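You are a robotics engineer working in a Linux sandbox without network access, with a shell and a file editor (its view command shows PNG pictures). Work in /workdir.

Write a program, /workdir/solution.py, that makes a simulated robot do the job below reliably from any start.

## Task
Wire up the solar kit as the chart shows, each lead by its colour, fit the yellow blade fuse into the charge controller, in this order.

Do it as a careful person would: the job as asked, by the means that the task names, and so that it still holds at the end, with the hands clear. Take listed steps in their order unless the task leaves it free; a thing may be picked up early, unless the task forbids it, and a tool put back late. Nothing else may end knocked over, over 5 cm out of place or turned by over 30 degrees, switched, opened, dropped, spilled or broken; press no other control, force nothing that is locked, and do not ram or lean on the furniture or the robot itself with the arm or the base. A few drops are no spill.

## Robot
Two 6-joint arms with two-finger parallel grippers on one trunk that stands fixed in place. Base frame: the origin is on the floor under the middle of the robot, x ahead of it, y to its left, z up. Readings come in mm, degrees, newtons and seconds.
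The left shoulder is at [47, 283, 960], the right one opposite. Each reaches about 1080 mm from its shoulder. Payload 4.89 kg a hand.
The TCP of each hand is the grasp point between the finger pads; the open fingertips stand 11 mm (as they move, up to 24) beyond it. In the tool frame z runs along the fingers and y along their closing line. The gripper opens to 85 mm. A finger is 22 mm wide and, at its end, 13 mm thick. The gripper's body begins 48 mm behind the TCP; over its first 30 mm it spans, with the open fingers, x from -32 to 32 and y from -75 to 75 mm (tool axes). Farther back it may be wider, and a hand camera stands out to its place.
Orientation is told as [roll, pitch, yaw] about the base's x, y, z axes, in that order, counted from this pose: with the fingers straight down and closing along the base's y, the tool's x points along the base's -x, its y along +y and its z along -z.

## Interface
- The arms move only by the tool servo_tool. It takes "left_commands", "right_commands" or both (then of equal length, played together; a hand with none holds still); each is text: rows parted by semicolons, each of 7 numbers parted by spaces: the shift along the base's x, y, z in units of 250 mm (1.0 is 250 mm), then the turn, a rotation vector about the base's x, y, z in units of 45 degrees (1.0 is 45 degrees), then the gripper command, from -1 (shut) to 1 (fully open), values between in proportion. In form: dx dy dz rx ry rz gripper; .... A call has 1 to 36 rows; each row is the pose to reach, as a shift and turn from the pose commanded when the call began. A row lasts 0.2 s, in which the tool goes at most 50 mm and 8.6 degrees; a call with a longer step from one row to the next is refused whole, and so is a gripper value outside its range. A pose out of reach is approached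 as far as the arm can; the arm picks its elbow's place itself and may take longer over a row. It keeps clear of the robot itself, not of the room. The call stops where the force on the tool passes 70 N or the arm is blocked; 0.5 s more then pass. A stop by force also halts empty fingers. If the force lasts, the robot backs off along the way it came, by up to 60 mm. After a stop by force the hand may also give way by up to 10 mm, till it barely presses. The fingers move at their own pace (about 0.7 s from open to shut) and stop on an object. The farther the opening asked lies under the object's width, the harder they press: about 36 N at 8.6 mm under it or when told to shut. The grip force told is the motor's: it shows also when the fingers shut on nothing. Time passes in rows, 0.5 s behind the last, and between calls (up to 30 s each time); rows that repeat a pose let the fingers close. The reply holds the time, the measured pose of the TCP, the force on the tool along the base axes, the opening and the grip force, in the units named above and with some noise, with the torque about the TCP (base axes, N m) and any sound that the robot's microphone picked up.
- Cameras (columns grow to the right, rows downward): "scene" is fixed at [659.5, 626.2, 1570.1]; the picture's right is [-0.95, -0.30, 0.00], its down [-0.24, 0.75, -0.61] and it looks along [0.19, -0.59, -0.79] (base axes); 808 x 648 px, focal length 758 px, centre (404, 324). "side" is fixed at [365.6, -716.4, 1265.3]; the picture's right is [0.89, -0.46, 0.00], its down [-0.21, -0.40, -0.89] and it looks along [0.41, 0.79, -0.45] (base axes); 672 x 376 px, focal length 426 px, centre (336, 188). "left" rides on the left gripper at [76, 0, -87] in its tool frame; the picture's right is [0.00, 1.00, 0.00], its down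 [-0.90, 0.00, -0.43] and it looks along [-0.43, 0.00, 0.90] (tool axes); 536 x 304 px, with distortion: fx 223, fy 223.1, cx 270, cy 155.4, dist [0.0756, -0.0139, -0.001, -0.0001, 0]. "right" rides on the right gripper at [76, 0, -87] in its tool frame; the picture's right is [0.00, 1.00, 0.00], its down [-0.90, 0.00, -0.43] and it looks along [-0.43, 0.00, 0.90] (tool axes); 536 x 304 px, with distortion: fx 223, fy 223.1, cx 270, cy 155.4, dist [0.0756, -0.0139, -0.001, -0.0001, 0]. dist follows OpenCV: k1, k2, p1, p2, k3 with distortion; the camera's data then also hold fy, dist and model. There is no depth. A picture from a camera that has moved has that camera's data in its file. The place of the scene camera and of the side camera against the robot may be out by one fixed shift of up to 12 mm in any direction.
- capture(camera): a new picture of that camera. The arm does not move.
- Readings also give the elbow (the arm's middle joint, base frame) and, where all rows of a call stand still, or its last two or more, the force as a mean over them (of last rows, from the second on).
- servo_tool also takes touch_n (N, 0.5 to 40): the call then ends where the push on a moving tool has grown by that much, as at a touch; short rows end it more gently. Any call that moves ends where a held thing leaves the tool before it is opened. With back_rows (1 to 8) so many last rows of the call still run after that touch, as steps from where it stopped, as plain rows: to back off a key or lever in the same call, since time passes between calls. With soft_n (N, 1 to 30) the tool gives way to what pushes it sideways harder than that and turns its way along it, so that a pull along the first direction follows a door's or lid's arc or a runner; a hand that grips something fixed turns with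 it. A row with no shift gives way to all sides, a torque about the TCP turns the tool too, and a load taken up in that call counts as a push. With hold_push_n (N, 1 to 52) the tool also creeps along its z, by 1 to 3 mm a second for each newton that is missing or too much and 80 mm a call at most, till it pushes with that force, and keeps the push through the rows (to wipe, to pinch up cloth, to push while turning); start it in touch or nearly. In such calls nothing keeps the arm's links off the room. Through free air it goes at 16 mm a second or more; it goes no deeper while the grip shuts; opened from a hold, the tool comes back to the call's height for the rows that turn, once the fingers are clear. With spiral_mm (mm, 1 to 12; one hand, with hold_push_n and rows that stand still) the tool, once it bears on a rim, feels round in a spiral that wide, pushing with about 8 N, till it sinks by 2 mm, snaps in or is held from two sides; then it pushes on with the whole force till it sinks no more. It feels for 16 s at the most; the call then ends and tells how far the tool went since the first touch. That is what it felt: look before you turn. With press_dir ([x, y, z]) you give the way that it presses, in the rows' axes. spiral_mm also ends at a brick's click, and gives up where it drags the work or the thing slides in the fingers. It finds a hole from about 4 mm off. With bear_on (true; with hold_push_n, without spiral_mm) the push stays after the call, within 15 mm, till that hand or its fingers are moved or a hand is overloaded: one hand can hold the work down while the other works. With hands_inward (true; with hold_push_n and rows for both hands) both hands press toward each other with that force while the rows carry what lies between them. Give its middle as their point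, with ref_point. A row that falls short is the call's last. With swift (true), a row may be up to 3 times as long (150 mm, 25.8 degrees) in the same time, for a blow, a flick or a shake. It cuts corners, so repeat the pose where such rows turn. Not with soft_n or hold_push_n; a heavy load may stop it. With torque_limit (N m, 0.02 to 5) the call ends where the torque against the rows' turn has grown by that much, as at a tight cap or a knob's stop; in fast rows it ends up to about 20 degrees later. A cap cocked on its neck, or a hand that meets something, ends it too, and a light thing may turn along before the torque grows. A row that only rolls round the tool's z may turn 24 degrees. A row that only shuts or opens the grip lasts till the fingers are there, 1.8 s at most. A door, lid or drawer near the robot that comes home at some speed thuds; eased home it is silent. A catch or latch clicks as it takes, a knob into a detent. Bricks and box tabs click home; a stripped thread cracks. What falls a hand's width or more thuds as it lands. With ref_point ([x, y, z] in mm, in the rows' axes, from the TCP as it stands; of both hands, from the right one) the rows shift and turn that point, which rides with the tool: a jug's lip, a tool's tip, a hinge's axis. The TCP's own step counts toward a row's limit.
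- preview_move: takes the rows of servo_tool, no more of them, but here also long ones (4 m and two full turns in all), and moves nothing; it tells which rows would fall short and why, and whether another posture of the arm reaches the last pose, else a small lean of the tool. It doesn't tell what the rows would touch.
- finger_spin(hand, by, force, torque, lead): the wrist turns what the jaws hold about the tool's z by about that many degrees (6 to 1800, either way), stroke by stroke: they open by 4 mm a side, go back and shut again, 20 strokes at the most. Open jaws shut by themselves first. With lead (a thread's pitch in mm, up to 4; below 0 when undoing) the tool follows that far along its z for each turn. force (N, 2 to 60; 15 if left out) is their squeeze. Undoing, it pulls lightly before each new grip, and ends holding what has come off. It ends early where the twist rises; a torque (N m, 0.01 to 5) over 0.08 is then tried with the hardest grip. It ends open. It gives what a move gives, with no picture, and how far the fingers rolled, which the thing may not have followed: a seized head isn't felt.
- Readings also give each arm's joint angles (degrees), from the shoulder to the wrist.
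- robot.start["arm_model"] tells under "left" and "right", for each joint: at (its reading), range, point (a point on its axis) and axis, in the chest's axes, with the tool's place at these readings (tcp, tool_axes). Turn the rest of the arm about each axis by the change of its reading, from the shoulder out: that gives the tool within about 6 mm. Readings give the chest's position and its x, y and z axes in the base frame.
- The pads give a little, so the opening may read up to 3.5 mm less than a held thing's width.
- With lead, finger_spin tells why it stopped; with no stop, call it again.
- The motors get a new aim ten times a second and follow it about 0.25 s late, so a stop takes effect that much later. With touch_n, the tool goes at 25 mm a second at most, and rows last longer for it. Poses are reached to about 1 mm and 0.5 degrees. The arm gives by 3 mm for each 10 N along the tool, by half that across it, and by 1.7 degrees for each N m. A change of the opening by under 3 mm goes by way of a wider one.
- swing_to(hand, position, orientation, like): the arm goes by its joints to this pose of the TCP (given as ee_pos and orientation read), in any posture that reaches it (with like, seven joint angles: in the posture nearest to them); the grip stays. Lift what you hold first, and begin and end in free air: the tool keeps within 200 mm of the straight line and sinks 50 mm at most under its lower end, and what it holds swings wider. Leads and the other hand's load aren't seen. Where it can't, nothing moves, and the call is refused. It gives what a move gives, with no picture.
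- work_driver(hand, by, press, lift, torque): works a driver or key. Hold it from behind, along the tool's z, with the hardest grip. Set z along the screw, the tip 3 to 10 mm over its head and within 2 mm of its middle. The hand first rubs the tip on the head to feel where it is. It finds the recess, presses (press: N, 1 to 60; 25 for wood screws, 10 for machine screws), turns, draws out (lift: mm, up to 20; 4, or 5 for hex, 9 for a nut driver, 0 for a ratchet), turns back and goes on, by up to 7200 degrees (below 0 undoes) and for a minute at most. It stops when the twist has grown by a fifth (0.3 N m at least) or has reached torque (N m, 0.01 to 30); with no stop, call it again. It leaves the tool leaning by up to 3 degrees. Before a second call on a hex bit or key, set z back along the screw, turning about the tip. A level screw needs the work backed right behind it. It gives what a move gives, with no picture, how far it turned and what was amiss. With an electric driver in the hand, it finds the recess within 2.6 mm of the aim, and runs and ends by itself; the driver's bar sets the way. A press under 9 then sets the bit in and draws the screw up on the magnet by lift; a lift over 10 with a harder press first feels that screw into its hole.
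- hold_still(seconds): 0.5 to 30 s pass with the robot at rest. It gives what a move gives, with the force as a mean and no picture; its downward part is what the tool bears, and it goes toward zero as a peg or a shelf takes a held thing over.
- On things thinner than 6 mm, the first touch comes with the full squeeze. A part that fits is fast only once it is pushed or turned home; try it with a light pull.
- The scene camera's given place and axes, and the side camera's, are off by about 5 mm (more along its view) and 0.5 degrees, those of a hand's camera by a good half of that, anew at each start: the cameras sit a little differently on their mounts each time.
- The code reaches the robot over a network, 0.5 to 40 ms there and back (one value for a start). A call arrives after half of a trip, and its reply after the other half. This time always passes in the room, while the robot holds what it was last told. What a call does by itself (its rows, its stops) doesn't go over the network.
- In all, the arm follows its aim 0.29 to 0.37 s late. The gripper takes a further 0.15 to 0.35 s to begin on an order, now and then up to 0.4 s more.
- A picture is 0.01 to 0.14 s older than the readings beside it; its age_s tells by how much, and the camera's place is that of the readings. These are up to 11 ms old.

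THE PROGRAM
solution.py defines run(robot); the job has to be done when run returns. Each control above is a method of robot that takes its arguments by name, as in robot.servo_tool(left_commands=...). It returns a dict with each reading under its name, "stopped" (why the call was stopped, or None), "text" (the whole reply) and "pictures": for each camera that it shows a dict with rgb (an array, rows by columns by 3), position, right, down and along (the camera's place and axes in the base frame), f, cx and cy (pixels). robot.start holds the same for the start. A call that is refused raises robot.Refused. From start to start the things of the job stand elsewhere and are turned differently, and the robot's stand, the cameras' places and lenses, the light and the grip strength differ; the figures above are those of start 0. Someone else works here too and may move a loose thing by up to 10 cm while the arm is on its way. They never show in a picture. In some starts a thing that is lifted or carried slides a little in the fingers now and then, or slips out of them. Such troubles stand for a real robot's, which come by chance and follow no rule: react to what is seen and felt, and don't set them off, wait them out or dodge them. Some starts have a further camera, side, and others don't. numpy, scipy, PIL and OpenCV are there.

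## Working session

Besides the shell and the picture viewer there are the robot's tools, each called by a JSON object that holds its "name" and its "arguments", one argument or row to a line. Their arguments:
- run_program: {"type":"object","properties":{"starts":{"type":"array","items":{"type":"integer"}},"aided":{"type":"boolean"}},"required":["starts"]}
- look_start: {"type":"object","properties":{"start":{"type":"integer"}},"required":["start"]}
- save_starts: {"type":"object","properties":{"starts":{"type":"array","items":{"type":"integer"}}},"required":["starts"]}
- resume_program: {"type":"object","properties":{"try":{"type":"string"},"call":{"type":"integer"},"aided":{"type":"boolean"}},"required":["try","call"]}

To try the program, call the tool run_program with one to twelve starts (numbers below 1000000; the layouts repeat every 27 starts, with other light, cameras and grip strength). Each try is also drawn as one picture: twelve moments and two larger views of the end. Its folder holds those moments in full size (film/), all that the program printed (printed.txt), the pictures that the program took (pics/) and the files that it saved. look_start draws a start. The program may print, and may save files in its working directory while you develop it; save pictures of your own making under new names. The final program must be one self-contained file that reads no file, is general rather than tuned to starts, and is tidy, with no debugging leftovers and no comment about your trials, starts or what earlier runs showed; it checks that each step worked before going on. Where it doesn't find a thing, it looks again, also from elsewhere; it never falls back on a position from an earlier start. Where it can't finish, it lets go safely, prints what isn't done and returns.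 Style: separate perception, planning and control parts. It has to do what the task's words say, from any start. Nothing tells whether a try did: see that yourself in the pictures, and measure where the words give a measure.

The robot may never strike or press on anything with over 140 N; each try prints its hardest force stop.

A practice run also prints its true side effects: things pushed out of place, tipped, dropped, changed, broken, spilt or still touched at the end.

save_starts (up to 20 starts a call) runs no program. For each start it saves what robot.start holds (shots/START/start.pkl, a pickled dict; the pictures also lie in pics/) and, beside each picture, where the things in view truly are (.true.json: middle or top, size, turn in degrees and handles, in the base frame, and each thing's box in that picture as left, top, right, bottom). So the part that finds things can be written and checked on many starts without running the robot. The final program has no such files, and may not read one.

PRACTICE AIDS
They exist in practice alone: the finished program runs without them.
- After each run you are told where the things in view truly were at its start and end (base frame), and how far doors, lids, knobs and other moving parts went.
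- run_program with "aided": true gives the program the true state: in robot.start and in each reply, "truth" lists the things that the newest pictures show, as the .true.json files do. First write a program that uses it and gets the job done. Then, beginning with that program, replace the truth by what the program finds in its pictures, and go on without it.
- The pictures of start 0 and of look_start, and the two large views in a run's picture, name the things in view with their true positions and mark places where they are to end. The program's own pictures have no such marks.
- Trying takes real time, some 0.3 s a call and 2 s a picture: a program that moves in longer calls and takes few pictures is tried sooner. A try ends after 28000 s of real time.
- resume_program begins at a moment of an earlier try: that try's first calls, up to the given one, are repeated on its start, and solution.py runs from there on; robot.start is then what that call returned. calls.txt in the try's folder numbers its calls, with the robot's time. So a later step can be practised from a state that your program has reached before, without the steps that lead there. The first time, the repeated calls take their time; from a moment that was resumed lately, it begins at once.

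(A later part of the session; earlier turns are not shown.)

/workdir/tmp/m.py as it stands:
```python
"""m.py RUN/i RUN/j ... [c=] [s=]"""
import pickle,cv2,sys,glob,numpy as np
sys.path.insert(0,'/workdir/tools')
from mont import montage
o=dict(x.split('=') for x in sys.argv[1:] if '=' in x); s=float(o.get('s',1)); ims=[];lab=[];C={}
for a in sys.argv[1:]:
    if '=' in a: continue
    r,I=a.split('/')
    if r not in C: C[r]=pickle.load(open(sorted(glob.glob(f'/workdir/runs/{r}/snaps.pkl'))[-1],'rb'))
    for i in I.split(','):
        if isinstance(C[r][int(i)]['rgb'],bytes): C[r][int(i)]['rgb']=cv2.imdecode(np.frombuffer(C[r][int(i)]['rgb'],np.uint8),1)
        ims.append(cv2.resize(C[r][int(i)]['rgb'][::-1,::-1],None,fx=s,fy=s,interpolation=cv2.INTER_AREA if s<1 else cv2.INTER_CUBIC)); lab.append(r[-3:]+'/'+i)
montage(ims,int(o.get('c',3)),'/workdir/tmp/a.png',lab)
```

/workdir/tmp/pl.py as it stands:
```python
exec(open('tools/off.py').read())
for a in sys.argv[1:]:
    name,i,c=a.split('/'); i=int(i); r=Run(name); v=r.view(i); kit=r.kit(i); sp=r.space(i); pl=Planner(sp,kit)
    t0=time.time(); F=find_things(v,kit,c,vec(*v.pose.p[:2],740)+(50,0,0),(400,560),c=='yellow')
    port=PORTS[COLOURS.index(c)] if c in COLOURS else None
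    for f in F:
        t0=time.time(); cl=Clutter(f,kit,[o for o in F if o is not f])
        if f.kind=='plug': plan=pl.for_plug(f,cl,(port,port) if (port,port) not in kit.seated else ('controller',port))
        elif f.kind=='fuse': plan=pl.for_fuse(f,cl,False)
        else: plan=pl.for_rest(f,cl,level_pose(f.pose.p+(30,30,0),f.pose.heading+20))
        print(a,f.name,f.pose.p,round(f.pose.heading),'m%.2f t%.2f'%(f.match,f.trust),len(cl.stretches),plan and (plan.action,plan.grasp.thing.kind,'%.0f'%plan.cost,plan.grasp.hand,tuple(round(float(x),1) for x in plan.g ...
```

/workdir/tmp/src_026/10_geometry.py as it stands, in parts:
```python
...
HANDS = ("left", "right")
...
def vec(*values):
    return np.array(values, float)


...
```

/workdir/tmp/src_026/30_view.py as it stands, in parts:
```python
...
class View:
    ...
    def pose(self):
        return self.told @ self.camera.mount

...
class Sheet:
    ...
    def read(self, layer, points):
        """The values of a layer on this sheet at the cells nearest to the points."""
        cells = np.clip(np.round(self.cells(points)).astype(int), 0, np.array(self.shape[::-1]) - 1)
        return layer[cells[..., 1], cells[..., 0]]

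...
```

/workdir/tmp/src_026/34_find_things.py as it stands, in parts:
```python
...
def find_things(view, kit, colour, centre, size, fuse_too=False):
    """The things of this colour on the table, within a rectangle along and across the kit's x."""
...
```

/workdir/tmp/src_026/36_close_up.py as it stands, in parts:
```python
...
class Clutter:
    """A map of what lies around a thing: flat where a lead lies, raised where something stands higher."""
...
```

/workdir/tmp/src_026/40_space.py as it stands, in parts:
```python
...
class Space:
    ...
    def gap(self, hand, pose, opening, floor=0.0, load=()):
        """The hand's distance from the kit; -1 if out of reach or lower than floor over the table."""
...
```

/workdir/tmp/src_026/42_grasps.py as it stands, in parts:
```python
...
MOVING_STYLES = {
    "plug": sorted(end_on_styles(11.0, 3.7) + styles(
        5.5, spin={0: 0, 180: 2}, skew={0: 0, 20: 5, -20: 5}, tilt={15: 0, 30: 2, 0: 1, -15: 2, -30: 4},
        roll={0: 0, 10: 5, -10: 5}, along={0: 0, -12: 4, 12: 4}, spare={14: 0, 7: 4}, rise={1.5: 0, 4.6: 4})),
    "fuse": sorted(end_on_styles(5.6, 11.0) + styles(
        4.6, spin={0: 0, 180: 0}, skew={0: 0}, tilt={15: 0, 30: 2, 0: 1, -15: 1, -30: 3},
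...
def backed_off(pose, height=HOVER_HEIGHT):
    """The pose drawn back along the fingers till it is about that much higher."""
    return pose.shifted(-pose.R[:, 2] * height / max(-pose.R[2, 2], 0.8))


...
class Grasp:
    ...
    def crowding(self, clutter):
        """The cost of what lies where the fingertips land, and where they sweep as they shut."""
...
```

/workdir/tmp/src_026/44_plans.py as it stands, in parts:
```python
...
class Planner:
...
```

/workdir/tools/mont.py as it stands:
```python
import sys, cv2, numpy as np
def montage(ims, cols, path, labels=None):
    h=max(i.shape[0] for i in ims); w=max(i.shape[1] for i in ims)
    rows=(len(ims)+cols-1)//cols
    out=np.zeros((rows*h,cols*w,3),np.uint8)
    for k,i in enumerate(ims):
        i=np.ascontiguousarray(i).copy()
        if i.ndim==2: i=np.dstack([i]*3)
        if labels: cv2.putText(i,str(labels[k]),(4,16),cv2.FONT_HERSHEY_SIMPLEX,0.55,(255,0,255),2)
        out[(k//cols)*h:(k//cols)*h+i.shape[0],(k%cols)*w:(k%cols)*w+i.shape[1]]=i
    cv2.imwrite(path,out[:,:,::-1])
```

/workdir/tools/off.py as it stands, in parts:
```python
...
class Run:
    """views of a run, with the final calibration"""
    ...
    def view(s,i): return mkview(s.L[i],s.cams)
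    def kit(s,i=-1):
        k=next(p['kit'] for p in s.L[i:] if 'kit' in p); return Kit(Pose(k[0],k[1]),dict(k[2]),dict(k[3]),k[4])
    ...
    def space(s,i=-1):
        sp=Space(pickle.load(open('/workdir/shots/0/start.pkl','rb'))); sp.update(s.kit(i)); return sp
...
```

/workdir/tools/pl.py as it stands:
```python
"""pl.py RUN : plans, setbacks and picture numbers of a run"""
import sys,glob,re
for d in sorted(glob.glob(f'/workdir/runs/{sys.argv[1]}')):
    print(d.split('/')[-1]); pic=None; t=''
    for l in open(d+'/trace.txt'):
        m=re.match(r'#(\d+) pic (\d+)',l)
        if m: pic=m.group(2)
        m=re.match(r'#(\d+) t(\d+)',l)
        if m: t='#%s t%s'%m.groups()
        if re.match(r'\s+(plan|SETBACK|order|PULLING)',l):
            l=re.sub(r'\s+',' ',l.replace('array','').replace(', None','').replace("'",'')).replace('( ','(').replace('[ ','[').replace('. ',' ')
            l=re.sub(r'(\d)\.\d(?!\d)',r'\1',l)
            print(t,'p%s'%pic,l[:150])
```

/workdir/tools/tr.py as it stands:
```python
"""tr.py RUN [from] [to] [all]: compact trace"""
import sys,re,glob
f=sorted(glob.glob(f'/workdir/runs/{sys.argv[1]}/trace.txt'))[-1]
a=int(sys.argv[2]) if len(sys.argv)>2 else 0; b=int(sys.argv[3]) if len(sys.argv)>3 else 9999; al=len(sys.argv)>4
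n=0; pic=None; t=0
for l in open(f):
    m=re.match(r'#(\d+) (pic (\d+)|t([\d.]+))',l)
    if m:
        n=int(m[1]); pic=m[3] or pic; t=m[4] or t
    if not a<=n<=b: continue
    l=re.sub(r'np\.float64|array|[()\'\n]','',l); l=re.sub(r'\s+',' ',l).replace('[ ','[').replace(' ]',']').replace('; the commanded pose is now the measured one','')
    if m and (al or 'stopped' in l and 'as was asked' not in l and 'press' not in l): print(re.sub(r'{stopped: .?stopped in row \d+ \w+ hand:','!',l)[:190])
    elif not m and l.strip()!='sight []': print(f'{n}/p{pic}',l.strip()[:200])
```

```bash
cd /workdir && for d in runs/01[2-9]_* runs/02*; do python3 tools/pl.py $(basename $d) | grep -A1 -i "plan yellow fuse" | grep -v "^--" | sed "s/^/$(basename $d) /" ; done | grep -v "order" | grep -v "plan [a-z]* plug" | cut -c1-170 | grep -B1 SETBACK | grep -v "^--"; echo; for d in runs/01[2-9]_* runs/02*; do python3 tools/pl.py $(basename $d) | grep -i "plan yellow fuse" | grep -o "(carry, fuse, [0-9]*, [a-z]*, ([^)]*)" | sed 's/.*, (/(/' ; done | sort | uniq -c | sort -rn
```

```text
012_start2 #53 t117 p24  plan yellow fuse [834 -235 744] (carry, fuse, 21, right, (90, 0, 38, 0, -1, 12, 5), (([909, 8, 810 ]), -40)) 
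012_start2 #62 t136 p25  SETBACK the fingers shut to 21 mm on the yellow fuse 
012_start20 #358 t980 p78  plan yellow fuse [911 56 810] (fit, fuse, 4, left, (180, 0, -55, 0, -4, 12, 0)) 
012_start20 #367 t999 p79  SETBACK the fingers shut to 0 mm on the yellow fuse 
013_start58 #48 t113 p22  plan yellow fuse [811 -131 744] (carry, fuse, 18, right, (0, 0, 15, 0, 8, 14, 1), (([909, 8 , 810 ]), 40)) 
013_start58 #50 t120 p23  SETBACK the yellow fuse is no longer where it was 
013_start58 #52 t126 p24  plan yellow fuse [811 -131 744] (carry, fuse, 17, right, (0, 0, 15, 0, 8, 14, 1), (([909, 8 , 810 ]), 40)) 
013_start58 #54 t133 p25  SETBACK the yellow fuse is no longer where it was 
013_start58 #56 t139 p26  plan yellow fuse [811 -131 744] (carry, fuse, 17, right, (0, 0, 15, 0, 8, 14, 1), (([909, 8 , 810 ]), 40)) 
013_start58 #58 t146 p27  SETBACK the yellow fuse is no longer where it was 
013_start58 #60 t152 p28  plan yellow fuse [811 -131 744] (carry, fuse, 17, right, (0, 0, 15, 0, 8, 14, 1), (([909, 8 , 810 ]), 40)) 
013_start58 #62 t159 p29  SETBACK the yellow fuse is no longer where it was 
013_start58 #64 t165 p30  plan yellow fuse [811 -131 744] (carry, fuse, 17, right, (0, 0, 15, 0, 8, 14, 1), (([909, 8 , 810 ]), 40)) 
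013_start58 #66 t172 p31  SETBACK the yellow fuse is no longer where it was 
013_start58 #68 t178 p32  plan yellow fuse [811 -131 744] (carry, fuse, 17, right, (0, 0, 15, 0, 8, 14, 1), (([909, 8 , 810 ]), 40)) 
013_start58 #70 t185 p33  SETBACK the yellow fuse is no longer where it was 
013_start58 #72 t191 p34  plan yellow fuse [811 -131 744] (carry, fuse, 17, right, (0, 0, 15, 0, 8, 14, 1), (([909, 8 , 810 ]), 40)) 
013_start58 #74 t198 p35  SETBACK the yellow fuse is no longer where it was 
013_start58 #76 t204 p36  plan yellow fuse [811 -131 744] (carry, fuse, 17, right, (0, 0, 15, 0, 8, 14, 1), (([909, 8 , 810 ]), 40)) 
013_start58 #78 t211 p37  SETBACK the yellow fuse is no longer where it was 
013_start58 #326 t876 p89  plan yellow fuse [811 -131 744] (carry, fuse, 32, right, (90, 0, 38, 0, -1, 12, 5), (([909, 8 , 810 ]), -40)) 
013_start58 #335 t893 p90  SETBACK the fingers shut to 21 mm on the yellow fuse 
013_start73 #43 t93 p21  plan yellow fuse [864 320 744] (carry, fuse, 20, left, (90, 0, 25, 0, -1, 12, 5), (([909, 257, 810]), -40)) 
013_start73 #52 t110 p22  SETBACK the fingers shut to 21 mm on the yellow fuse 
016_start81 #57 t136 p26  plan yellow fuse [854 -101 744] (carry, fuse, 36, right, (90, 0, 38, 0, -1, 12, 5), (([909, 107 , 809]), -40)) 
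016_start81 #64 t148 p27  SETBACK the fingers met something above the yellow fuse 
016_start83 #49 t123 p24  plan yellow fuse [834 -236 744] (carry, fuse, 21, right, (90, 0, 38, 0, -1, 12, 5), (([909, 7, 809]), -40)) 
016_start83 #58 t141 p25  SETBACK the fingers shut to 21 mm on the yellow fuse 
016_start83 #61 t148 p27  plan yellow fuse [834 -234 744] (carry, fuse, 35, right, (90, 0, 38, 0, -1, 12, 5), (([909, 7, 809]), -40)) 
016_start83 #70 t167 p28  SETBACK the fingers shut to 21 mm on the yellow fuse 
016_start83 #73 t175 p30  plan yellow fuse [834 -235 744] (carry, fuse, 40, right, (180, 0, 30, 0, -8, 14, 4), (([754, -160, 744]), 70)) 
016_start83 #82 t191 p31  SETBACK the fingers shut to 0 mm on the yellow fuse 
016_start85 #285 t1051 p80  plan yellow fuse [912 8 810] (fit, fuse, 4, left, (180, 0, -55, 0, -4, 12, 0)) 
016_start85 #294 t1070 p81  SETBACK the fingers shut to 0 mm on the yellow fuse 
017_start523 #49 t120 p24  plan yellow fuse [809 172 744] (carry, fuse, 16, left, (0, 0, 30, 0, 0, 14, 1), (([909, 57 , 810]), 40)) 
017_start523 #51 t127 p25  SETBACK the yellow fuse is no longer where it was 
017_start523 #53 t132 p26  plan yellow fuse [809 172 744] (carry, fuse, 18, left, (180, 0, -30, 0, 0, 14, 1), (([909, 57 , 810]), 40)) 
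017_start523 #55 t139 p27  SETBACK the yellow fuse is no longer where it was 
023_start2013 #50 t132 p24  plan yellow fuse [844 -39 744] (carry, fuse, 19, right, (90, 0, 25, 0, -1, 12, 5), (([909, 57, 810]), -40)) 
023_start2013 #59 t148 p25  SETBACK the fingers shut to 0 mm on the yellow fuse 
023_start2020 #49 t125 p24  plan yellow fuse [822 101 744] (carry, fuse, 18, left, (0, 0, 15, -8, 0, 14, 1), (([909, 108 , 810]), 40)) 
023_start2020 #58 t144 p25  SETBACK the fingers shut to 0 mm on the yellow fuse 
025_start2016 #55 t143 p26  plan yellow fuse [620 -41 744] (carry, fuse, 13, right, (0, 0, 15, 0, 0, 14, 1), (([909, 6, 810 ]), 40)) 
025_start2016 #63 t162 p27  SETBACK the fingers shut to 0 mm on the yellow fuse 
025_start2020 #49 t122 p24  plan yellow fuse [822 101 744] (carry, fuse, 18, left, (0, 0, 15, -8, 0, 14, 1), (([909, 108 , 809]), 40)) 
025_start2020 #57 t140 p25  SETBACK the fingers shut to 0 mm on the yellow fuse 
025_start2052 #57 t145 p26  plan yellow fuse [857 -99 744] (carry, fuse, 40, right, (90, 0, 38, 0, -4, 12, 4), (([909, 107, 810 ]), -40)) 
025_start2052 #64 t157 p27  SETBACK the fingers met something above the yellow fuse 
025_start2052 #65 t161 p28  plan yellow fuse [856 -99 744] (carry, fuse, 55, right, (0, 0, 15, 8, 0, 8, 1), (([909, -8, 810 ]), 40)) 
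025_start2052 #72 t173 p29  SETBACK the fingers met something above the yellow fuse 
025_start2052 #73 t177 p30  plan yellow fuse [857 -99 744] (carry, fuse, 65, right, (90, 0, 38, 0, -4, 12, 4), (([909, 107, 810 ]), -40)) 
025_start2052 #80 t190 p31  SETBACK the fingers met something above the yellow fuse 
025_start2052 #81 t193 p32  plan yellow fuse [857 -99 744] (carry, fuse, 77, right, (0, 0, 15, 8, 0, 8, 1), (([909, -8, 810 ]), 40)) 
025_start2052 #88 t204 p33  SETBACK the fingers met something above the yellow fuse 
025_start2052 #89 t208 p34  plan yellow fuse [856 -99 744] (carry, fuse, 79, right, (90, 0, 38, 0, -4, 12, 4), (([909, 107, 810 ]), -40)) 
025_start2052 #96 t220 p35  SETBACK the fingers met something above the yellow fuse 
025_start2052 #97 t223 p36  plan yellow fuse [857 -99 744] (carry, fuse, 81, right, (180, 0, -30, 0, 8, 14, 4), (([909, 107, 810 ]), 40)) 
025_start2052 #104 t238 p37  SETBACK the fingers met something above the yellow fuse 
026_start2015 #50 t128 p24  plan yellow fuse [827 -36 744] (carry, fuse, 19, right, (270, 0, 25, 0, -1, 12, 5), (([910 , -57, 810]), 40)) 
026_start2015 #59 t147 p25  SETBACK the yellow fuse slipped out of the fingers 
026_start2077 #324 t1232 p89  plan yellow fuse [823 126 744] (carry, fuse, 18, left, (0, 0, 15, -8, 0, 14, 1), (([910 , 57, 809]), 40)) 
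026_start2077 #333 t1251 p90  SETBACK the fingers shut to 0 mm on the yellow fuse 
026_start2077 #334 t1257 p91  plan yellow fuse [852 205 744] None 
026_start2077 #334 t1257 p91  SETBACK the yellow fuse is out of the hands reach 
026_start2077 #357 t1301 p102  plan yellow fuse [852 204 744] None 
026_start2077 #357 t1301 p102  SETBACK the yellow fuse is out of the hands reach 
026_start2077 #382 t1347 p114  plan yellow fuse [852 204 744] None 
026_start2077 #382 t1347 p114  SETBACK the yellow fuse is out of the hands reach 

     35 (0, 0, 15, 0, 0, 14, 1)
     10 (0, 0, 15, 0, 8, 14, 1)
      9 (270, 0, 25, 0, -1, 12, 5)
      6 (90, 0, 38, 0, -1, 12, 5)
      6 (90, 0, 25, 0, -1, 12, 5)
      3 (90, 0, 38, 0, -4, 12, 4)
      3 (180, 0, -15, 0, 0, 14, 1)
      3 (0, 0, 15, -8, 0, 14, 1)
      2 (90, 0, 25, 0, -4, 12, 4)
      2 (270, 0, 25, 0, -4, 12, 4)
      2 (0, 0, 30, 0, 0, 14, 1)
      2 (0, 0, 15, 8, 0, 8, 1)
      1 (90, 0, 15, 0, -4, 12, 4)
      1 (90, 0, 15, 0, -1, 12, 5)
      1 (270, 0, 38, 0, -1, 12, 5)
      1 (180, 0, 30, 0, -8, 14, 4)
      1 (180, 0, 15, 0, 0, 14, 4)
      1 (180, 0, -30, 0, 8, 14, 4)
      1 (180, 0, -30, 0, 0, 14, 1)
      1 (0, 0, 30, 0, -8, 14, 1)
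      1 (0, 0, 0, 0, 0, 14, 1)
      1 (0, 0, 0, 0, -8, 14, 1)
      1 (0, 0, -15, 0, 0, 14, 1)
```

```bash
cd /workdir && python3 tmp/m.py 026_start2077/26,31,32,33,89,90,91,100,101 c=3; python3 tools/tr.py 026_start2077 66 96 all | grep -v "sight\|crossings" | cut -c1-200
```

```text
#66 t163.8 do>take_stock>view_both>travel L [709.7, 239.3, 949.7] [0, 6, 0] F [-0.7, -0.7, 0.8] o 43.8 g0 
#66 t163.8 do>take_stock>view_both>travel R [711.8, -240.1, 949.3] [0, 6, 0] F [0.3, -0.2, 0.2] o 28.2 g0 
#67 pic 27 left do>take_stock>view_both
#68 pic 28 right do>take_stock>view_both
#69 t166.6 do>take_stock>view_both>travel L [775.2, 238.9, 943.8] [0, -12, 0] F [-0.7, 0.4, -0.4] o 43.8 g0 
#69 t166.6 do>take_stock>view_both>travel R [775.9, -239.5, 943.9] [0, -12, 0] F [-0.9, 0.1, -0.3] o 28.2 g0 
#70 pic 29 left do>take_stock>view_both
#71 pic 30 right do>take_stock>view_both
71/p30 order fan panel
#72 t190.9 do>lay_aside>find>view>travel L [529.9, 548.6, 1080.4] [0, 0, 0] F [1.0, -0.3, 1.0] o 43.8 g0 
#72 t190.9 do>lay_aside>find>view>travel R [670.5, -160.7, 867.4] [0, 0, 0] F [-0.8, -0.2, -0.4] o 28.2 g0 
#73 pic 31 right do>lay_aside>find>view
73/p31 plan yellow plug [635.9 -172.7 746.7] carry, plug, 6, left, 0, 0, 5, 0, -2, 14, 1.5, [630. , 269.4, 746.7], -114, None, [779.9, 599.5, 1404.7]
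#74 t202.5 do>lay_aside>_carry_out>close_in>travel R [531.5, -552.4, 1079.5] [0, 0, 0] F [-1.1, -0.4, -0.5] o 28.2 g0 
#75 t208.1 do>lay_aside>_carry_out>close_in>travel L [639.7, -179.9, 822.2] [0, -5, 119] F [-0.4, -0.2, 1.3] o 28.4 g0 
#76 pic 32 left do>lay_aside>_carry_out>close_in
76/p32 refit [0. 0. 0.] bare 0.01
#77 t210.9 do>lay_aside>_carry_out>pinch>settle>move L [637.4, -178.8, 787.0] [0, -5, 119] F [0.1, 0.1, 0.5] o 28.4 g0 
#78 t212.2 do>lay_aside>_carry_out>pinch>settle>move L [638.5, -177.7, 785.9] [0, -5, 119] F [0.4, 0.7, 0.4] o 28.4 g0 
#79 t214.8 do>lay_aside>_carry_out>pinch>probe L [638.8, -176.0, 766.0] [0, -5, 119] F [0.5, 0.0, -0.4] o 28.4 g0 
#80 t216.5 do>lay_aside>_carry_out>pinch>grip L [638.8, -176.0, 766.1] [0, -5, 119] F [0.3, -0.6, -0.4] o 14.1 g41 
#81 t218.2 do>lay_aside>_carry_out>lift>move L [640.9, -180.6, 821.3] [0, -5, 119] F [-0.2, 0.3, 0.1] o 14.1 g41 
#82 t242.8 do>lay_aside>_carry_out>hoist>_raise_to L [731.9, -174.3, 1405.7] [-1, -85, -41] F [-0.7, 0.4, -1.0] o 14.1 g41 
#83 t276.2 do>lay_aside>_carry_out>hoist>_raise_to L [780.7, 600.1, 1403.8] [-3, -85, 17] F [0.3, 0.3, -0.5] o 14.1 g41 
#84 t302.8 do>lay_aside>_carry_out>hoist>move L [628.4, 270.7, 898.4] [0, -32, -15] F [0.4, 0.0, 0.2] o 14.1 g40 
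#85 t307.1 do>lay_aside>_carry_out>set_down>carry>travel L [634.6, 277.5, 820.5] [0, -5, -114] F [-0.3, -0.3, -0.7] o 14.1 g40 
#86 t309.1 do>lay_aside>_carry_out>set_down>move L [632.7, 272.4, 785.9] [0, -5, -114] F [0.7, 0.8, -0.2] o 14.1 g41 
#87 t311.4 do>lay_aside>_carry_out>set_down>probe L [631.8, 274.4, 766.0] [0, -5, -114] F [0.0, -2.0, 0.3] o 14.1 g41 ! the force on the tool changed by as much as was asked; the commanded p
#88 t312.3 do>lay_aside>_carry_out>set_down>move L [631.8, 274.4, 766.0] [0, -5, -114] F [0.4, -0.8, 0.8] o 14.1 g41 
#89 t314.1 do>lay_aside>_carry_out>set_down>let_go>grip L [631.8, 274.4, 766.0] [0, -5, -114] F [-0.3, -0.1, -0.1] o 27.9 g0 
#90 t315.8 do>lay_aside>_carry_out>set_down>let_go>move L [633.7, 278.0, 821.2] [0, -5, -114] F [0.2, 0.3, 0.2] o 27.9 g0 
#91 t321.0 do>take_stock>view_both>travel L [712.9, 241.5, 950.5] [0, 6, 0] F [0.2, 0.0, 0.3] o 27.9 g0 
#91 t321.0 do>take_stock>view_both>travel R [714.0, -242.7, 948.8] [0, 6, 0] F [0.7, 0.3, -0.6] o 28.2 g0 
#92 pic 33 left do>take_stock>view_both
#93 pic 34 right do>take_stock>view_both
#94 t323.8 do>take_stock>view_both>travel L [776.5, 239.1, 944.4] [0, -12, 0] F [0.6, -0.1, 0.7] o 27.6 g0 
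#94 t323.8 do>take_stock>view_both>travel R [778.0, -242.2, 943.6] [0, -12, 0] F [0.0, 0.3, -0.4] o 28.2 g0 
#95 pic 35 left do>take_stock>view_both
#96 pic 36 right do>take_stock>view_both
96/p36 order panel battery
```

View /workdir/tmp/a.png

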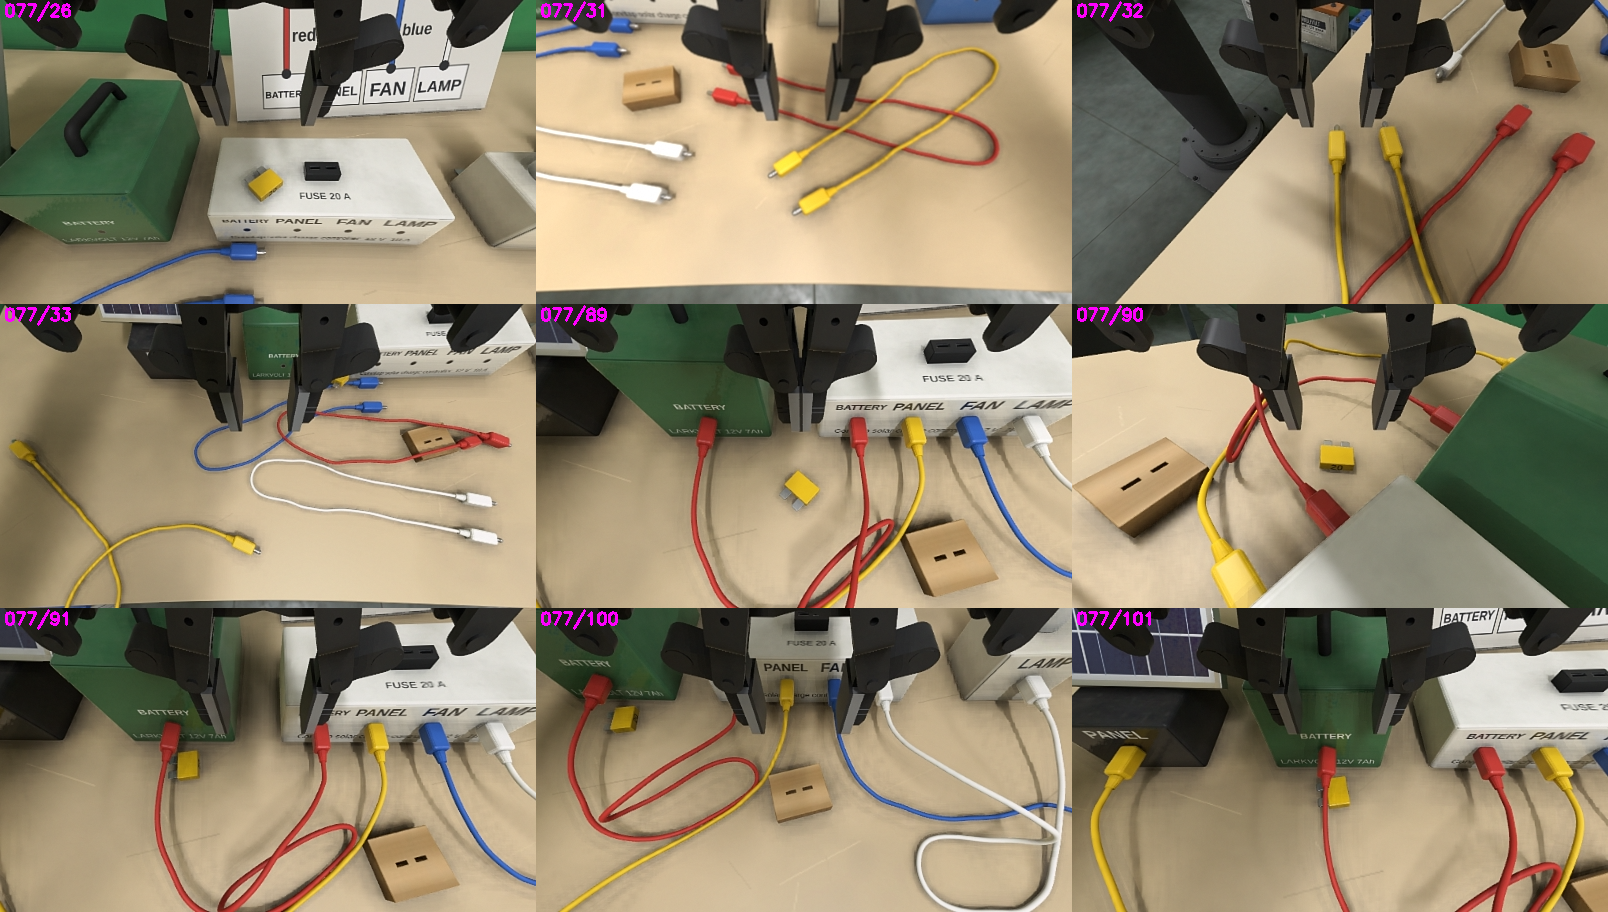

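```bash
cd /workdir && cat src/36_close_up.py | sed -n 1,125p; cat > tmp/t2.py <<'E'
exec(open('/workdir/tools/off.py').read())
r=Run('026_start2077')
v=r.view(91); kit=r.kit(91); sp=r.space(91)
things=find_things(v,kit,'yellow',vec(852,205,744),(400,560),True)
print([(t.name,t.pose.p,t.pose.heading) for t in things])
f=[t for t in things if t.kind=='fuse'][0]
cl=Clutter(f,kit,[])
pl=Planner(sp,kit)
print(kit.sockets['battery','battery'])
for cost,st in MOVING_STYLES['fuse']:
    for h in HANDS:
        g=Grasp(h,f,st)
        gaps=[sp.gap(h,backed_off(g.pose,s*55),g.opening,-1) for s in (0,.25,.5,.75,1)]
        if min(gaps)>0.3: print(cost,h,st,np.round(gaps,1),g.crowding(cl))
E
python3 tmp/t2.py
```

```text
# --- Close looks at one thing ---------------------------------------------------------

def refit(thing, view, kit, neighbours):
    """The thing as a second view shows it. The two views together tell if it lies on top of something."""
    patches = [Patch(each, kit, thing.colour, thing.pose.p) for each in (thing.view, view)]
    for patch in patches:
        patch.leave_out([other for other in neighbours if other.colour == thing.colour])

    def placed(values):
        return replace(thing, pose=level_pose(thing.pose.p + values[:3], thing.pose.heading + values[3]))

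    def cost(values):
        return sum(patch.misfit(placed(values)) for patch in patches) + 6.0 * abs(values[2])

    lifted = np.r_[on_level(thing.view.pose.p, thing.pose.p, thing.pose.p[2] + 18) - thing.pose.p, 0]
    values, _ = min((descend(cost, start, vec(2, 2, 3, 6)) for start in (np.zeros(4), lifted)), key=lambda fit: fit[1])
    return placed(values) if values[2] > 11 else thing


def socket_filled(view, kit, socket, colour):
    """True if the view shows a plug of this colour in the socket, False if its open mouth; None if neither or both."""
    mouth, plug = kit.sockets[socket], kit.seat(socket)
    facing = unit(mouth - view.pose.p) @ kit.frame.R[:, 0] > 0.5
    is_open = facing and find_hole(view, kit.frame, mouth, (2, 2)) is not None
    patch = Patch(view, replace(kit, seated={}), colour, plug.p)
    body = patch.outline([plug.to_world(rod(-22.0, 12.0, 4.0))])
    seen = body * patch.weight      # leaves out the cases behind a plug that may have their colour
    trace("filled", socket, is_open, "%.2f %.2f" % (seen.sum() / body.sum(), (seen * patch.own).sum() / max(seen.sum(), 1e-6)))  #DEV
    is_filled = bool(seen.sum() > 0.22 * body.sum() and (seen * patch.own).sum() > 0.6 * seen.sum())
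    return None if is_filled == is_open else is_filled


def coverage(view, image, thing):
    """The mean of an image of the view over the outline of the thing's body."""
    sheet = Sheet.facing(view.pose.p, thing.pose.p, 80, 1.0)
    body = sheet.outline(view.pose.p, thing.hulls[:1])
    return float((body * view.sample(image, sheet.points)).sum() / body.sum())


def has_gone(thing, view, kit):
    """Whether the view shows the bare surface where the thing was."""
    return coverage(view, view.layers["grey"] if thing.on_controller(kit) else view.bare, thing) > 0.5


# --- Maps of the table ----------------------------------------------------------------

def lead_masks(view, kit, sheet):
    """For each colour, where on the sheet a lead of it is in plain sight."""
    colours = (*COLOURS, "wood")
    open_view = ~view.fingers & np.isinf(view.depth_to(kit.frame, grown(kit.device_boxes(), 1.5)))
    layers = view.sample(np.dstack([view.layers[colour] * open_view for colour in colours]), sheet.points)
    masks = ((layers > 0.45) & kit.on_table(sheet.points, 2.0)[..., None]).astype(np.uint8)
    return {colour: cv2.morphologyEx(masks[..., index], cv2.MORPH_OPEN, np.ones((2, 2), np.uint8))
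            for index, colour in enumerate(colours)}


def strand_ends(mask):
    """(cell, outward direction) where a strand of the mask breaks off; its cells are 1 mm apart."""
    pieces, _ = ndimage.label(mask)
    lengths = [0] + [max(side.stop - side.start for side in box) for box in ndimage.find_objects(pieces)]
    strands = (np.array(lengths)[pieces] > 18).astype(np.float32)
    mass, *moments = (cv2.filter2D(strands, -1, (weight * disc(21)).astype(np.float32))
                      for weight in (1, *np.mgrid[-10:11, -10:11]))
    inward = np.stack(moments, -1) / (mass[..., None] + 1e-6)
    ends, _ = ndimage.label((np.linalg.norm(inward, axis=2) > 3.2) & (strands > 0) & (mass > 22) & (mass < 85))
    return [(np.mean(cells, axis=1), -unit(inward[cells].mean(axis=0)))
            for cells in ndimage.value_indices(ends, ignore_value=0).values()]


def crossings(masks, colours):
    """For each pair (upper colour, lower colour), how often the lower lead disappears beneath the upper one."""
    found = Counter()
    for lower in colours:
        for cell, outward in strand_ends(masks[lower]):
            beyond = cell[:, None] + np.outer(outward, np.arange(1, 10))
            found.update((upper, lower) for upper in colours
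                         if upper != lower and ndimage.map_coordinates(masks[upper], beyond, order=0).any())
    return found


class TableMap:
    """Where the leads and the fuse rest lie, and which loose lead lies on which, from several overviews."""

    def __init__(self, views, kit, loose):
        frame, self.loose = kit.frame, loose
        self.sheet = Sheet(frame.to_world((-160, 0, 4)), frame.R[:, 0], frame.R[:, 1], (340, 1400), 1.0)
        seen = np.any([view.sample(~view.fingers, self.sheet.points) > 0.5 for view in views], axis=0)
        self._rooms, self._crossings = dict.fromkeys((*COLOURS, "wood"), np.where(seen, 99.0, 25.0)), Counter()
        for view in views:
            masks = lead_masks(view, kit, self.sheet)
            self._crossings |= crossings(masks, loose)
            for colour, mask in masks.items():
                self._rooms[colour] = np.minimum(self._rooms[colour], cv2.distanceTransform(1 - mask, cv2.DIST_L2, 5))
        trace("crossings", dict(self._crossings))  #DEV

    def room(self, colours, points):
        """The distance from each point to the nearest thing of these colours."""
        return self.sheet.read(np.min([self._rooms[colour] for colour in colours], axis=0), points)

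    def lies_on(self, upper, lower):
        return self._crossings[upper, lower] > max(self._crossings[lower, upper], 1)


class Clutter:
    """A map of what lies around a thing: flat where a lead lies, raised where something stands higher."""

    def __init__(self, thing, kit, neighbours):
        self.thing, view = thing, thing.view
        centre = vec(*thing.pose.p[:2], thing.underside + 4.0)
        self.sheet = sheet = Sheet(centre, kit.frame.R[:, 0], kit.frame.R[:, 1], (440, 640), 1.0)
        masks = lead_masks(view, kit, sheet)
        self.stretches = self._follow_lead(masks) if thing.kind == "plug" else []

        def outline(hulls):
            return (sheet.outline(view.pose.p, hulls, 1) > 0.5).astype(np.uint8)

        body = outline(thing.hulls[:1])
        own = outline(thing.hulls + [thing.pose.to_world(hull) for hull in METAL_PARTS[thing.kind]]
                      + [stretch.hulls[0] for stretch in self.stretches])
        others = np.max([mask for colour, mask in masks.items() if colour != thing.colour], axis=0)
        others *= 1 - cv2.dilate(outline([thing.pose.to_world(hull) for hull in METAL_PARTS[thing.kind]]), disc(5))
        flat = np.maximum(others, masks[thing.colour] * (1 - cv2.dilate(own, disc(5))))
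        self.flat = cv2.morphologyEx(flat, cv2.MORPH_OPEN, np.ones((2, 2), np.uint8))
[('yellow fuse', array([852.1, 205.5, 744.2]), 97.91076914561874)]
[880.7 214.7 774.9]
7 left Style(spin=270, skew=0, tilt=25, roll=0, along=-4, spare=12, rise=4.2153527279372955) [ 1.6  1.5  2.8 14.5 28.9] 1.3333333333333333
8 left Style(spin=270, skew=0, tilt=38, roll=0, along=-1, spare=12, rise=5.6) [ 1.2  1.1  7.6 22.3 38.9] 0.6666666666666666
8 right Style(spin=270, skew=0, tilt=38, roll=0, along=-1, spare=12, rise=5.6) [ 1.2  1.1  7.6 22.3 38.9] 0.6666666666666666
9 left Style(spin=270, skew=0, tilt=25, roll=0, along=-7, spare=12, rise=2.8164297534722995) [ 1.2  1.2  1.3 14.8 29.1] 6.666666666666667
9 left Style(spin=270, skew=0, tilt=38, roll=0, along=-4, spare=12, rise=4.296723156964781) [ 0.8  0.7  6.3 22.2 39.2] 1.0
9 right Style(spin=270, skew=0, tilt=38, roll=0, along=-4, spare=12, rise=4.296723156964781) [ 0.8  0.7  6.3 22.2 39.2] 1.0
10 left Style(spin=270, skew=0, tilt=15, roll=0, along=-7, spare=12, rise=3.8247872735967623) [ 1.8  1.6  1.7 11.4 24.4] 8.0
```

```bash
cd /workdir && python3 tools/pl.py 026_start2010 | cut -c1-200; python3 tools/tr.py 026_start2010 0 999 | grep -v "sight\|crossings\|filled" | grep -B3 -A22 "plan red plug" | cut -c1-200 | head -120
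```

```text
026_start2010
#50 t126 p24  plan yellow fuse [796 -78 744] (carry, fuse, 13, right, (0, 0, 15, 0, 0, 14, 1), (([910, -58, 810]), 40)) 
#70 t167 p30  order fan battery 
#73 t190 p31  plan red plug [864 -134 746] (carry, plug, 5, right, (0, 0, 5, 0, -2, 14, 1), (([690, 29, 746]), 101), ([779, -435, 1404])) 
#93 t301 p36  order fan None 
#96 t323 p37  plan blue plug [804 91 746] (fit, plug, 6, left, (0, 0, 25, 0, -2, 14, 1), (controller, fan), ([645 , -345 , 1404])) 
#117 t438 p40  plan blue plug [645 -284 746] (fit, plug, 0, right, (0, 0, 25, 0, -2, 14, 1), (fan, fan)) 
#139 t486 p46  order panel None 
#142 t499 p47  plan yellow plug [658 -142 746] (fit, plug, 1, left, (0, 0, 25, 0, -2, 14, 1), (controller, panel), ([645, 465 , 1404])) 
#163 t622 p50  plan yellow plug [626 427 746] (fit, plug, 0, left, (0, 0, 25, 0, -2, 14, 1), (panel, panel)) 
#185 t671 p56  order lamp None 
#188 t685 p57  plan white plug [694 189 746] (fit, plug, 6, left, (0, 0, 25, 0, -2, 14, 1), (lamp, lamp), ([780, 224, 1404])) 
#208 t785 p60  plan white plug [772 189 746] (fit, plug, 0, left, (0, 0, 25, 0, -2, 14, 1), (controller, lamp)) 
#230 t837 p66  order battery None 
#233 t849 p67  plan red plug [778 -390 746] (fit, plug, 3, right, (0, 0, 25, 0, -2, 14, 1), (battery, battery), ([645, -150 , 1404])) 
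#253 t949 p70  plan red plug [673 -163 746] (fit, plug, 0, right, (0, 0, 25, 0, -2, 14, 1), (controller, battery)) 
#288 t1051 p75  SETBACK the red plug would not go into its socket 
#296 t1072 p76  plan red plug [793 59 746] (fit, plug, 2, left, (0, 0, 15, 0, -2, 14, 1), (controller, battery)) 
#331 t1167 p81  SETBACK the red plug would not go into its socket 
#338 t1181 p82  plan red plug [815 105 746] (fit, plug, 0, left, (0, 0, 25, 0, -2, 14, 1), (controller, battery)) 
#371 t1257 p92  plan yellow fuse [912 -59 810] (fit, fuse, 4, right, (180, 0, -55, 0, -4, 12, 0)) 
51/p24 plan yellow fuse [796.3 -78.7 744.4] carry, fuse, 13, right, 0, 0, 15, 0, 0, 14, 1.2, [910.3, -58.3, 810.1], 40, None, None
53/p25 refit [0. 0. 0.] bare 0.04
72/p30 order fan battery
74/p31 plan red plug [864.3 -134.5 746.9] carry, plug, 5, right, 0, 0, 5, 0, -2, 14, 1.5, [690.4, 29.9, 746.9], 101, None, [779.9, -435.2, 1404.9]
76/p32 refit [0. 0. 0.] bare 0.00
95/p36 order fan None
97/p37 plan blue plug [804.9 91. 746.9] fit, plug, 6, left, 0, 0, 25, 0, -2, 14, 1.5, None, controller, fan, [645. , -345. , 1404.9]
99/p38 refit [0. 0. 0.] bare 0.00
112/p39 hold truth-nominal [-0.3 0.1 -0.1]
113/p39 push to [0.1 -0.2 -0.4] snap
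118/p40 plan blue plug [645.4 -284.8 746.9] fit, plug, 0, right, 0, 0, 25, 0, -2, 14, 1.5, None, fan, fan, None
120/p41 refit [0. 0. 0.] bare 0.01
132/p42 hold truth-nominal [0.4 -0.1 -0.]
133/p42 push to [-0.7 0. -0.2] snap
141/p46 order panel None
143/p47 plan yellow plug [658.4 -142.7 746.9] fit, plug, 1, left, 0, 0, 25, 0, -2, 14, 1.5, None, controller, panel, [645.8, 465. , 1404.9]
146/p48 refit [0. 0. 0.] bare 0.01
159/p49 hold truth-nominal [1.1 0. 0.1]
160/p49 push to [-0.6 -0.2 0.1] snap
164/p50 plan yellow plug [626.8 427.1 746.9] fit, plug, 0, left, 0, 0, 25, 0, -2, 14, 1.5, None, panel, panel, None
166/p51 refit [0. 0. 0.] bare 0.01
178/p52 hold truth-nominal [1.2 0. 0.1]
179/p52 push to [-1.3 -0.1 -0.3] snap
187/p56 order lamp None
189/p57 plan white plug [694.6 189.7 746.9] fit, plug, 6, left, 0, 0, 25, 0, -2, 14, 1.5, None, lamp, lamp, [780.6, 224.8, 1404.9]
191/p58 refit [0. 0. 0.] bare 0.04
--
223/p62 hold truth-nominal [1.8 -0.2 0.4]
224/p62 push to [-1.4 -0.2 -0.1] snap
232/p66 order battery None
234/p67 plan red plug [778.9 -390. 746.9] fit, plug, 3, right, 0, 0, 25, 0, -2, 14, 1.5, None, battery, battery, [645.2, -150. , 1404.9]
236/p68 refit [0. 0. 0.] bare 0.00
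249/p69 hold truth-nominal [-0.7 -0.2 -0.2]
250/p69 push to [-0.7 0. -0.1] snap
254/p70 plan red plug [673. -163.3 746.9] fit, plug, 0, right, 0, 0, 25, 0, -2, 14, 1.5, None, controller, battery, None
256/p71 refit [0. 0. 0.] bare 0.22
268/p72 hold truth-nominal [2.9 -0.3 4.7]
269/p72 push to [-7.5 0.6 2.4] None
270/p72 spiral to [-3.7 -1. 7.8] None
271/p72 rock to -12.0 [-34.2 -1.2 26.] None
272/p72 rock to -24.0 [-37.3 -1.7 18.7] None
273/p72 rock to 3.0 [-26.7 -0.6 34.4] None
274/p72 rock to 0.0 [-27.8 -1. 33.4] None
279/p74 hold truth-nominal [0.1 0.3 3.8]
280/p74 push to [-7.1 0. -0.9] None
281/p74 spiral to [0.2 -0.6 11.6] None
282/p74 rock to -12.0 [-31.9 -0.1 28.1] None
283/p74 rock to -24.0 [-36.4 -0.4 20.6] None
284/p74 rock to 3.0 [-24.8 0.1 35.6] None
285/p74 rock to 0.0 [-26.4 -0.1 34.2] None
288/p75 SETBACK the red plug would not go into its socket
297/p76 plan red plug [793.1 59.1 746.9] fit, plug, 2, left, 0, 0, 15, 0, -2, 14, 1.5, None, controller, battery, None
299/p77 refit [0. 0. 0.] bare 0.00
311/p78 hold truth-nominal [0.5 -0.4 6.6]
312/p78 push to [-7.4 0.7 -0.4] None
313/p78 spiral to [-4.1 -0.8 5.1] None
314/p78 rock to -12.0 [-31.1 -0.9 19.9] None
315/p78 rock to -24.0 [-32.7 -0.6 12.1] None
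316/p78 rock to 12.0 [-21.5 -0.7 30.4] None
317/p78 rock to 0.0 [-26.3 -0.6 25.8] None
322/p80 hold truth-nominal [0.2 0.2 6.9]
323/p80 push to [-4.9 -0.3 2.8] None
324/p80 spiral to [-1.1 0.4 7.2] None
325/p80 rock to -12.0 [-28.2 0.4 22.8] None
326/p80 rock to -24.0 [-30.9 -0. 15.9] None
327/p80 rock to 12.0 [-18.3 0.9 32.7] None
328/p80 rock to 0.0 [-22.9 0.7 28.2] None
331/p81 SETBACK the red plug would not go into its socket
339/p82 plan red plug [815. 105.5 746.9] fit, plug, 0, left, 0, 0, 25, 0, -2, 14, 1.5, None, controller, battery, None
341/p83 refit [0. 0. 0.] bare 0.00
352/p84 hold truth-nominal [0.5 -0.5 0.2]
353/p84 push to [-0.4 0.1 -0.2] snap
357/p85 rest off by 1 2
372/p92 plan yellow fuse [912.2 -59. 810.1] fit, fuse, 4, right, 180, 0, -55, 0, -4, 12, 0.8, None, None, None
374/p93 refit [0. 0. 0.] bare 0.02
383/p94 hold truth-nominal [0.1 0.2 -4.]
384/p94 push to [-0.2 0.3 -1.4] snap
```

```bash
cd /workdir && python3 tmp/m.py 026_start2010/70,71,72,73,76,78,79,82,84 c=3; python3 tools/tr.py 026_start2010 256 268 all | cut -c1-180;  python3 tools/tr.py 026_start2010 299 311 all | cut -c1-180; grep -n "def trace_hold" -A14 tools/dev.py
```

```text
#256 pic 71 right do>_carry_out>close_in
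256/p71 refit [0. 0. 0.] bare 0.22
#257 t959.7 do>_carry_out>pinch>settle>move R [688.1, -146.5, 787.2] [0, -25, -133] F [-0.7, 1.3, 0.7] o 27.7 g0 
#258 t960.9 do>_carry_out>pinch>settle>move R [687.8, -147.0, 788.5] [0, -25, -134] F [-0.3, -0.4, 0.1] o 27.7 g0 
#259 t963.6 do>_carry_out>pinch>probe R [682.4, -154.3, 768.5] [0, -25, -134] F [0.4, -0.6, -0.2] o 27.7 g0 
#260 t965.3 do>_carry_out>pinch>grip R [682.4, -154.3, 768.5] [0, -25, -134] F [-0.1, -0.1, -1.1] o 14.0 g29 
#261 t967.0 do>_carry_out>lift>move R [700.0, -135.4, 823.8] [0, -25, -134] F [-0.5, -0.1, -0.8] o 14.0 g29 
#262 t970.5 do>_carry_out>plug_in>swing_out>carry>travel R [698.8, -135.1, 894.1] [0, -25, -134] F [-0.4, 0.1, -0.9] o 14.0 g28 
#263 t976.0 do>_carry_out>plug_in>swing_out>carry>travel R [670.8, -30.9, 899.9] [0, -25, 0] F [0.2, 0.4, 0.1] o 14.0 g29 
#264 t984.0 do>_carry_out>plug_in>carry>travel R [808.6, 74.0, 842.0] [0, -25, 0] F [0.0, 0.0, -0.1] o 14.0 g29 
#265 t985.6 do>_carry_out>plug_in>move R [833.8, 74.2, 796.8] [0, -25, 0] F [-0.1, 0.2, -0.7] o 14.0 g29 
#266 t987.1 do>_carry_out>plug_in>_insert>settle>move R [833.8, 74.3, 797.0] [0, -25, 0] F [0.6, 0.6, -0.6] o 14.0 g29 
#267 t988.4 do>_carry_out>plug_in>_insert>settle>move R [834.1, 75.4, 796.9] [0, -25, 0] F [0.2, 0.3, -0.6] o 14.0 g29 
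#268 pic 72 right do>_carry_out>plug_in>_insert>trace_hold
268/p72 hold truth-nominal [2.9 -0.3 4.7]
#299 pic 77 left do>_carry_out>close_in
299/p77 refit [0. 0. 0.] bare 0.00
#300 t1081.0 do>_carry_out>pinch>settle>move L [792.3, 45.8, 787.8] [0, -15, 75] F [-0.3, -0.1, 0.3] o 28.1 g0 
#301 t1082.2 do>_carry_out>pinch>settle>move L [789.0, 46.3, 788.0] [0, -15, 75] F [-0.7, 0.5, 0.6] o 28.1 g0 
#302 t1084.7 do>_carry_out>pinch>probe L [789.7, 51.2, 767.6] [0, -15, 75] F [0.2, -1.0, 0.8] o 28.1 g0 
#303 t1086.6 do>_carry_out>pinch>grip L [789.7, 51.2, 767.7] [0, -15, 75] F [-0.5, 0.0, -0.3] o 13.9 g29 
#304 t1088.3 do>_carry_out>lift>move L [786.4, 36.5, 822.4] [0, -15, 75] F [0.2, 0.5, 0.3] o 13.9 g29 
#305 t1091.8 do>_carry_out>plug_in>swing_out>carry>travel L [786.0, 36.8, 892.8] [0, -15, 75] F [-0.9, 0.1, -0.5] o 13.9 g29 
#306 t1097.3 do>_carry_out>plug_in>swing_out>carry>travel L [670.2, 55.5, 899.0] [0, -15, 0] F [0.6, 0.7, -0.5] o 13.9 g28 
#307 t1104.2 do>_carry_out>plug_in>carry>travel L [811.5, 74.2, 840.0] [0, -15, 0] F [-0.7, -0.4, 0.7] o 13.9 g29 
#308 t1105.9 do>_carry_out>plug_in>move L [838.6, 74.2, 796.1] [0, -15, 0] F [0.4, 0.5, 0.2] o 13.9 g28 
#309 t1107.4 do>_carry_out>plug_in>_insert>settle>move L [838.5, 73.8, 796.1] [0, -15, 0] F [0.0, -0.2, 0.1] o 13.9 g28 
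#310 t1108.6 do>_carry_out>plug_in>_insert>settle>move L [838.1, 75.5, 796.1] [0, -15, 0] F [0.1, -0.9, -0.2] o 13.9 g29 
#311 pic 78 left do>_carry_out>plug_in>_insert>trace_hold
311/p78 hold truth-nominal [0.5 -0.4 6.6]
35:def trace_hold(skills, home):
36-    hand = skills.grasp.hand; skills.arms.look(hand); T = SPY[0].snaps[-1]['truth']
37-    want = (skills.arms.pose(hand) @ skills.held).p
38-    near = [np.array(t['centre']) - want for t in T or [] if skills.grasp.thing.colour in t['name'] and ('plug' in t['name'] or 'blade' in t['name'])]
39-    if near: trace('hold truth-nominal', min(near, key=np.linalg.norm))
40-_run = run
41-def run(robot):
42-    SPY[:] = [Spy(robot)]; t0 = time.time()
43-    try: _run(SPY[0])
44-    except Exception: SPY[0].log(traceback.format_exc()); print('CRASH', traceback.format_exc().splitlines()[-1])
45-    finally: SPY[0].save(); print('real %.0f s, cpu %.0f s, %d MB, %d pics' % (time.time() - t0, time.process_time(), resource.getrusage(resource.RUSAGE_SELF).ru_maxrss / 1024, len(SPY[0].snaps)))
```

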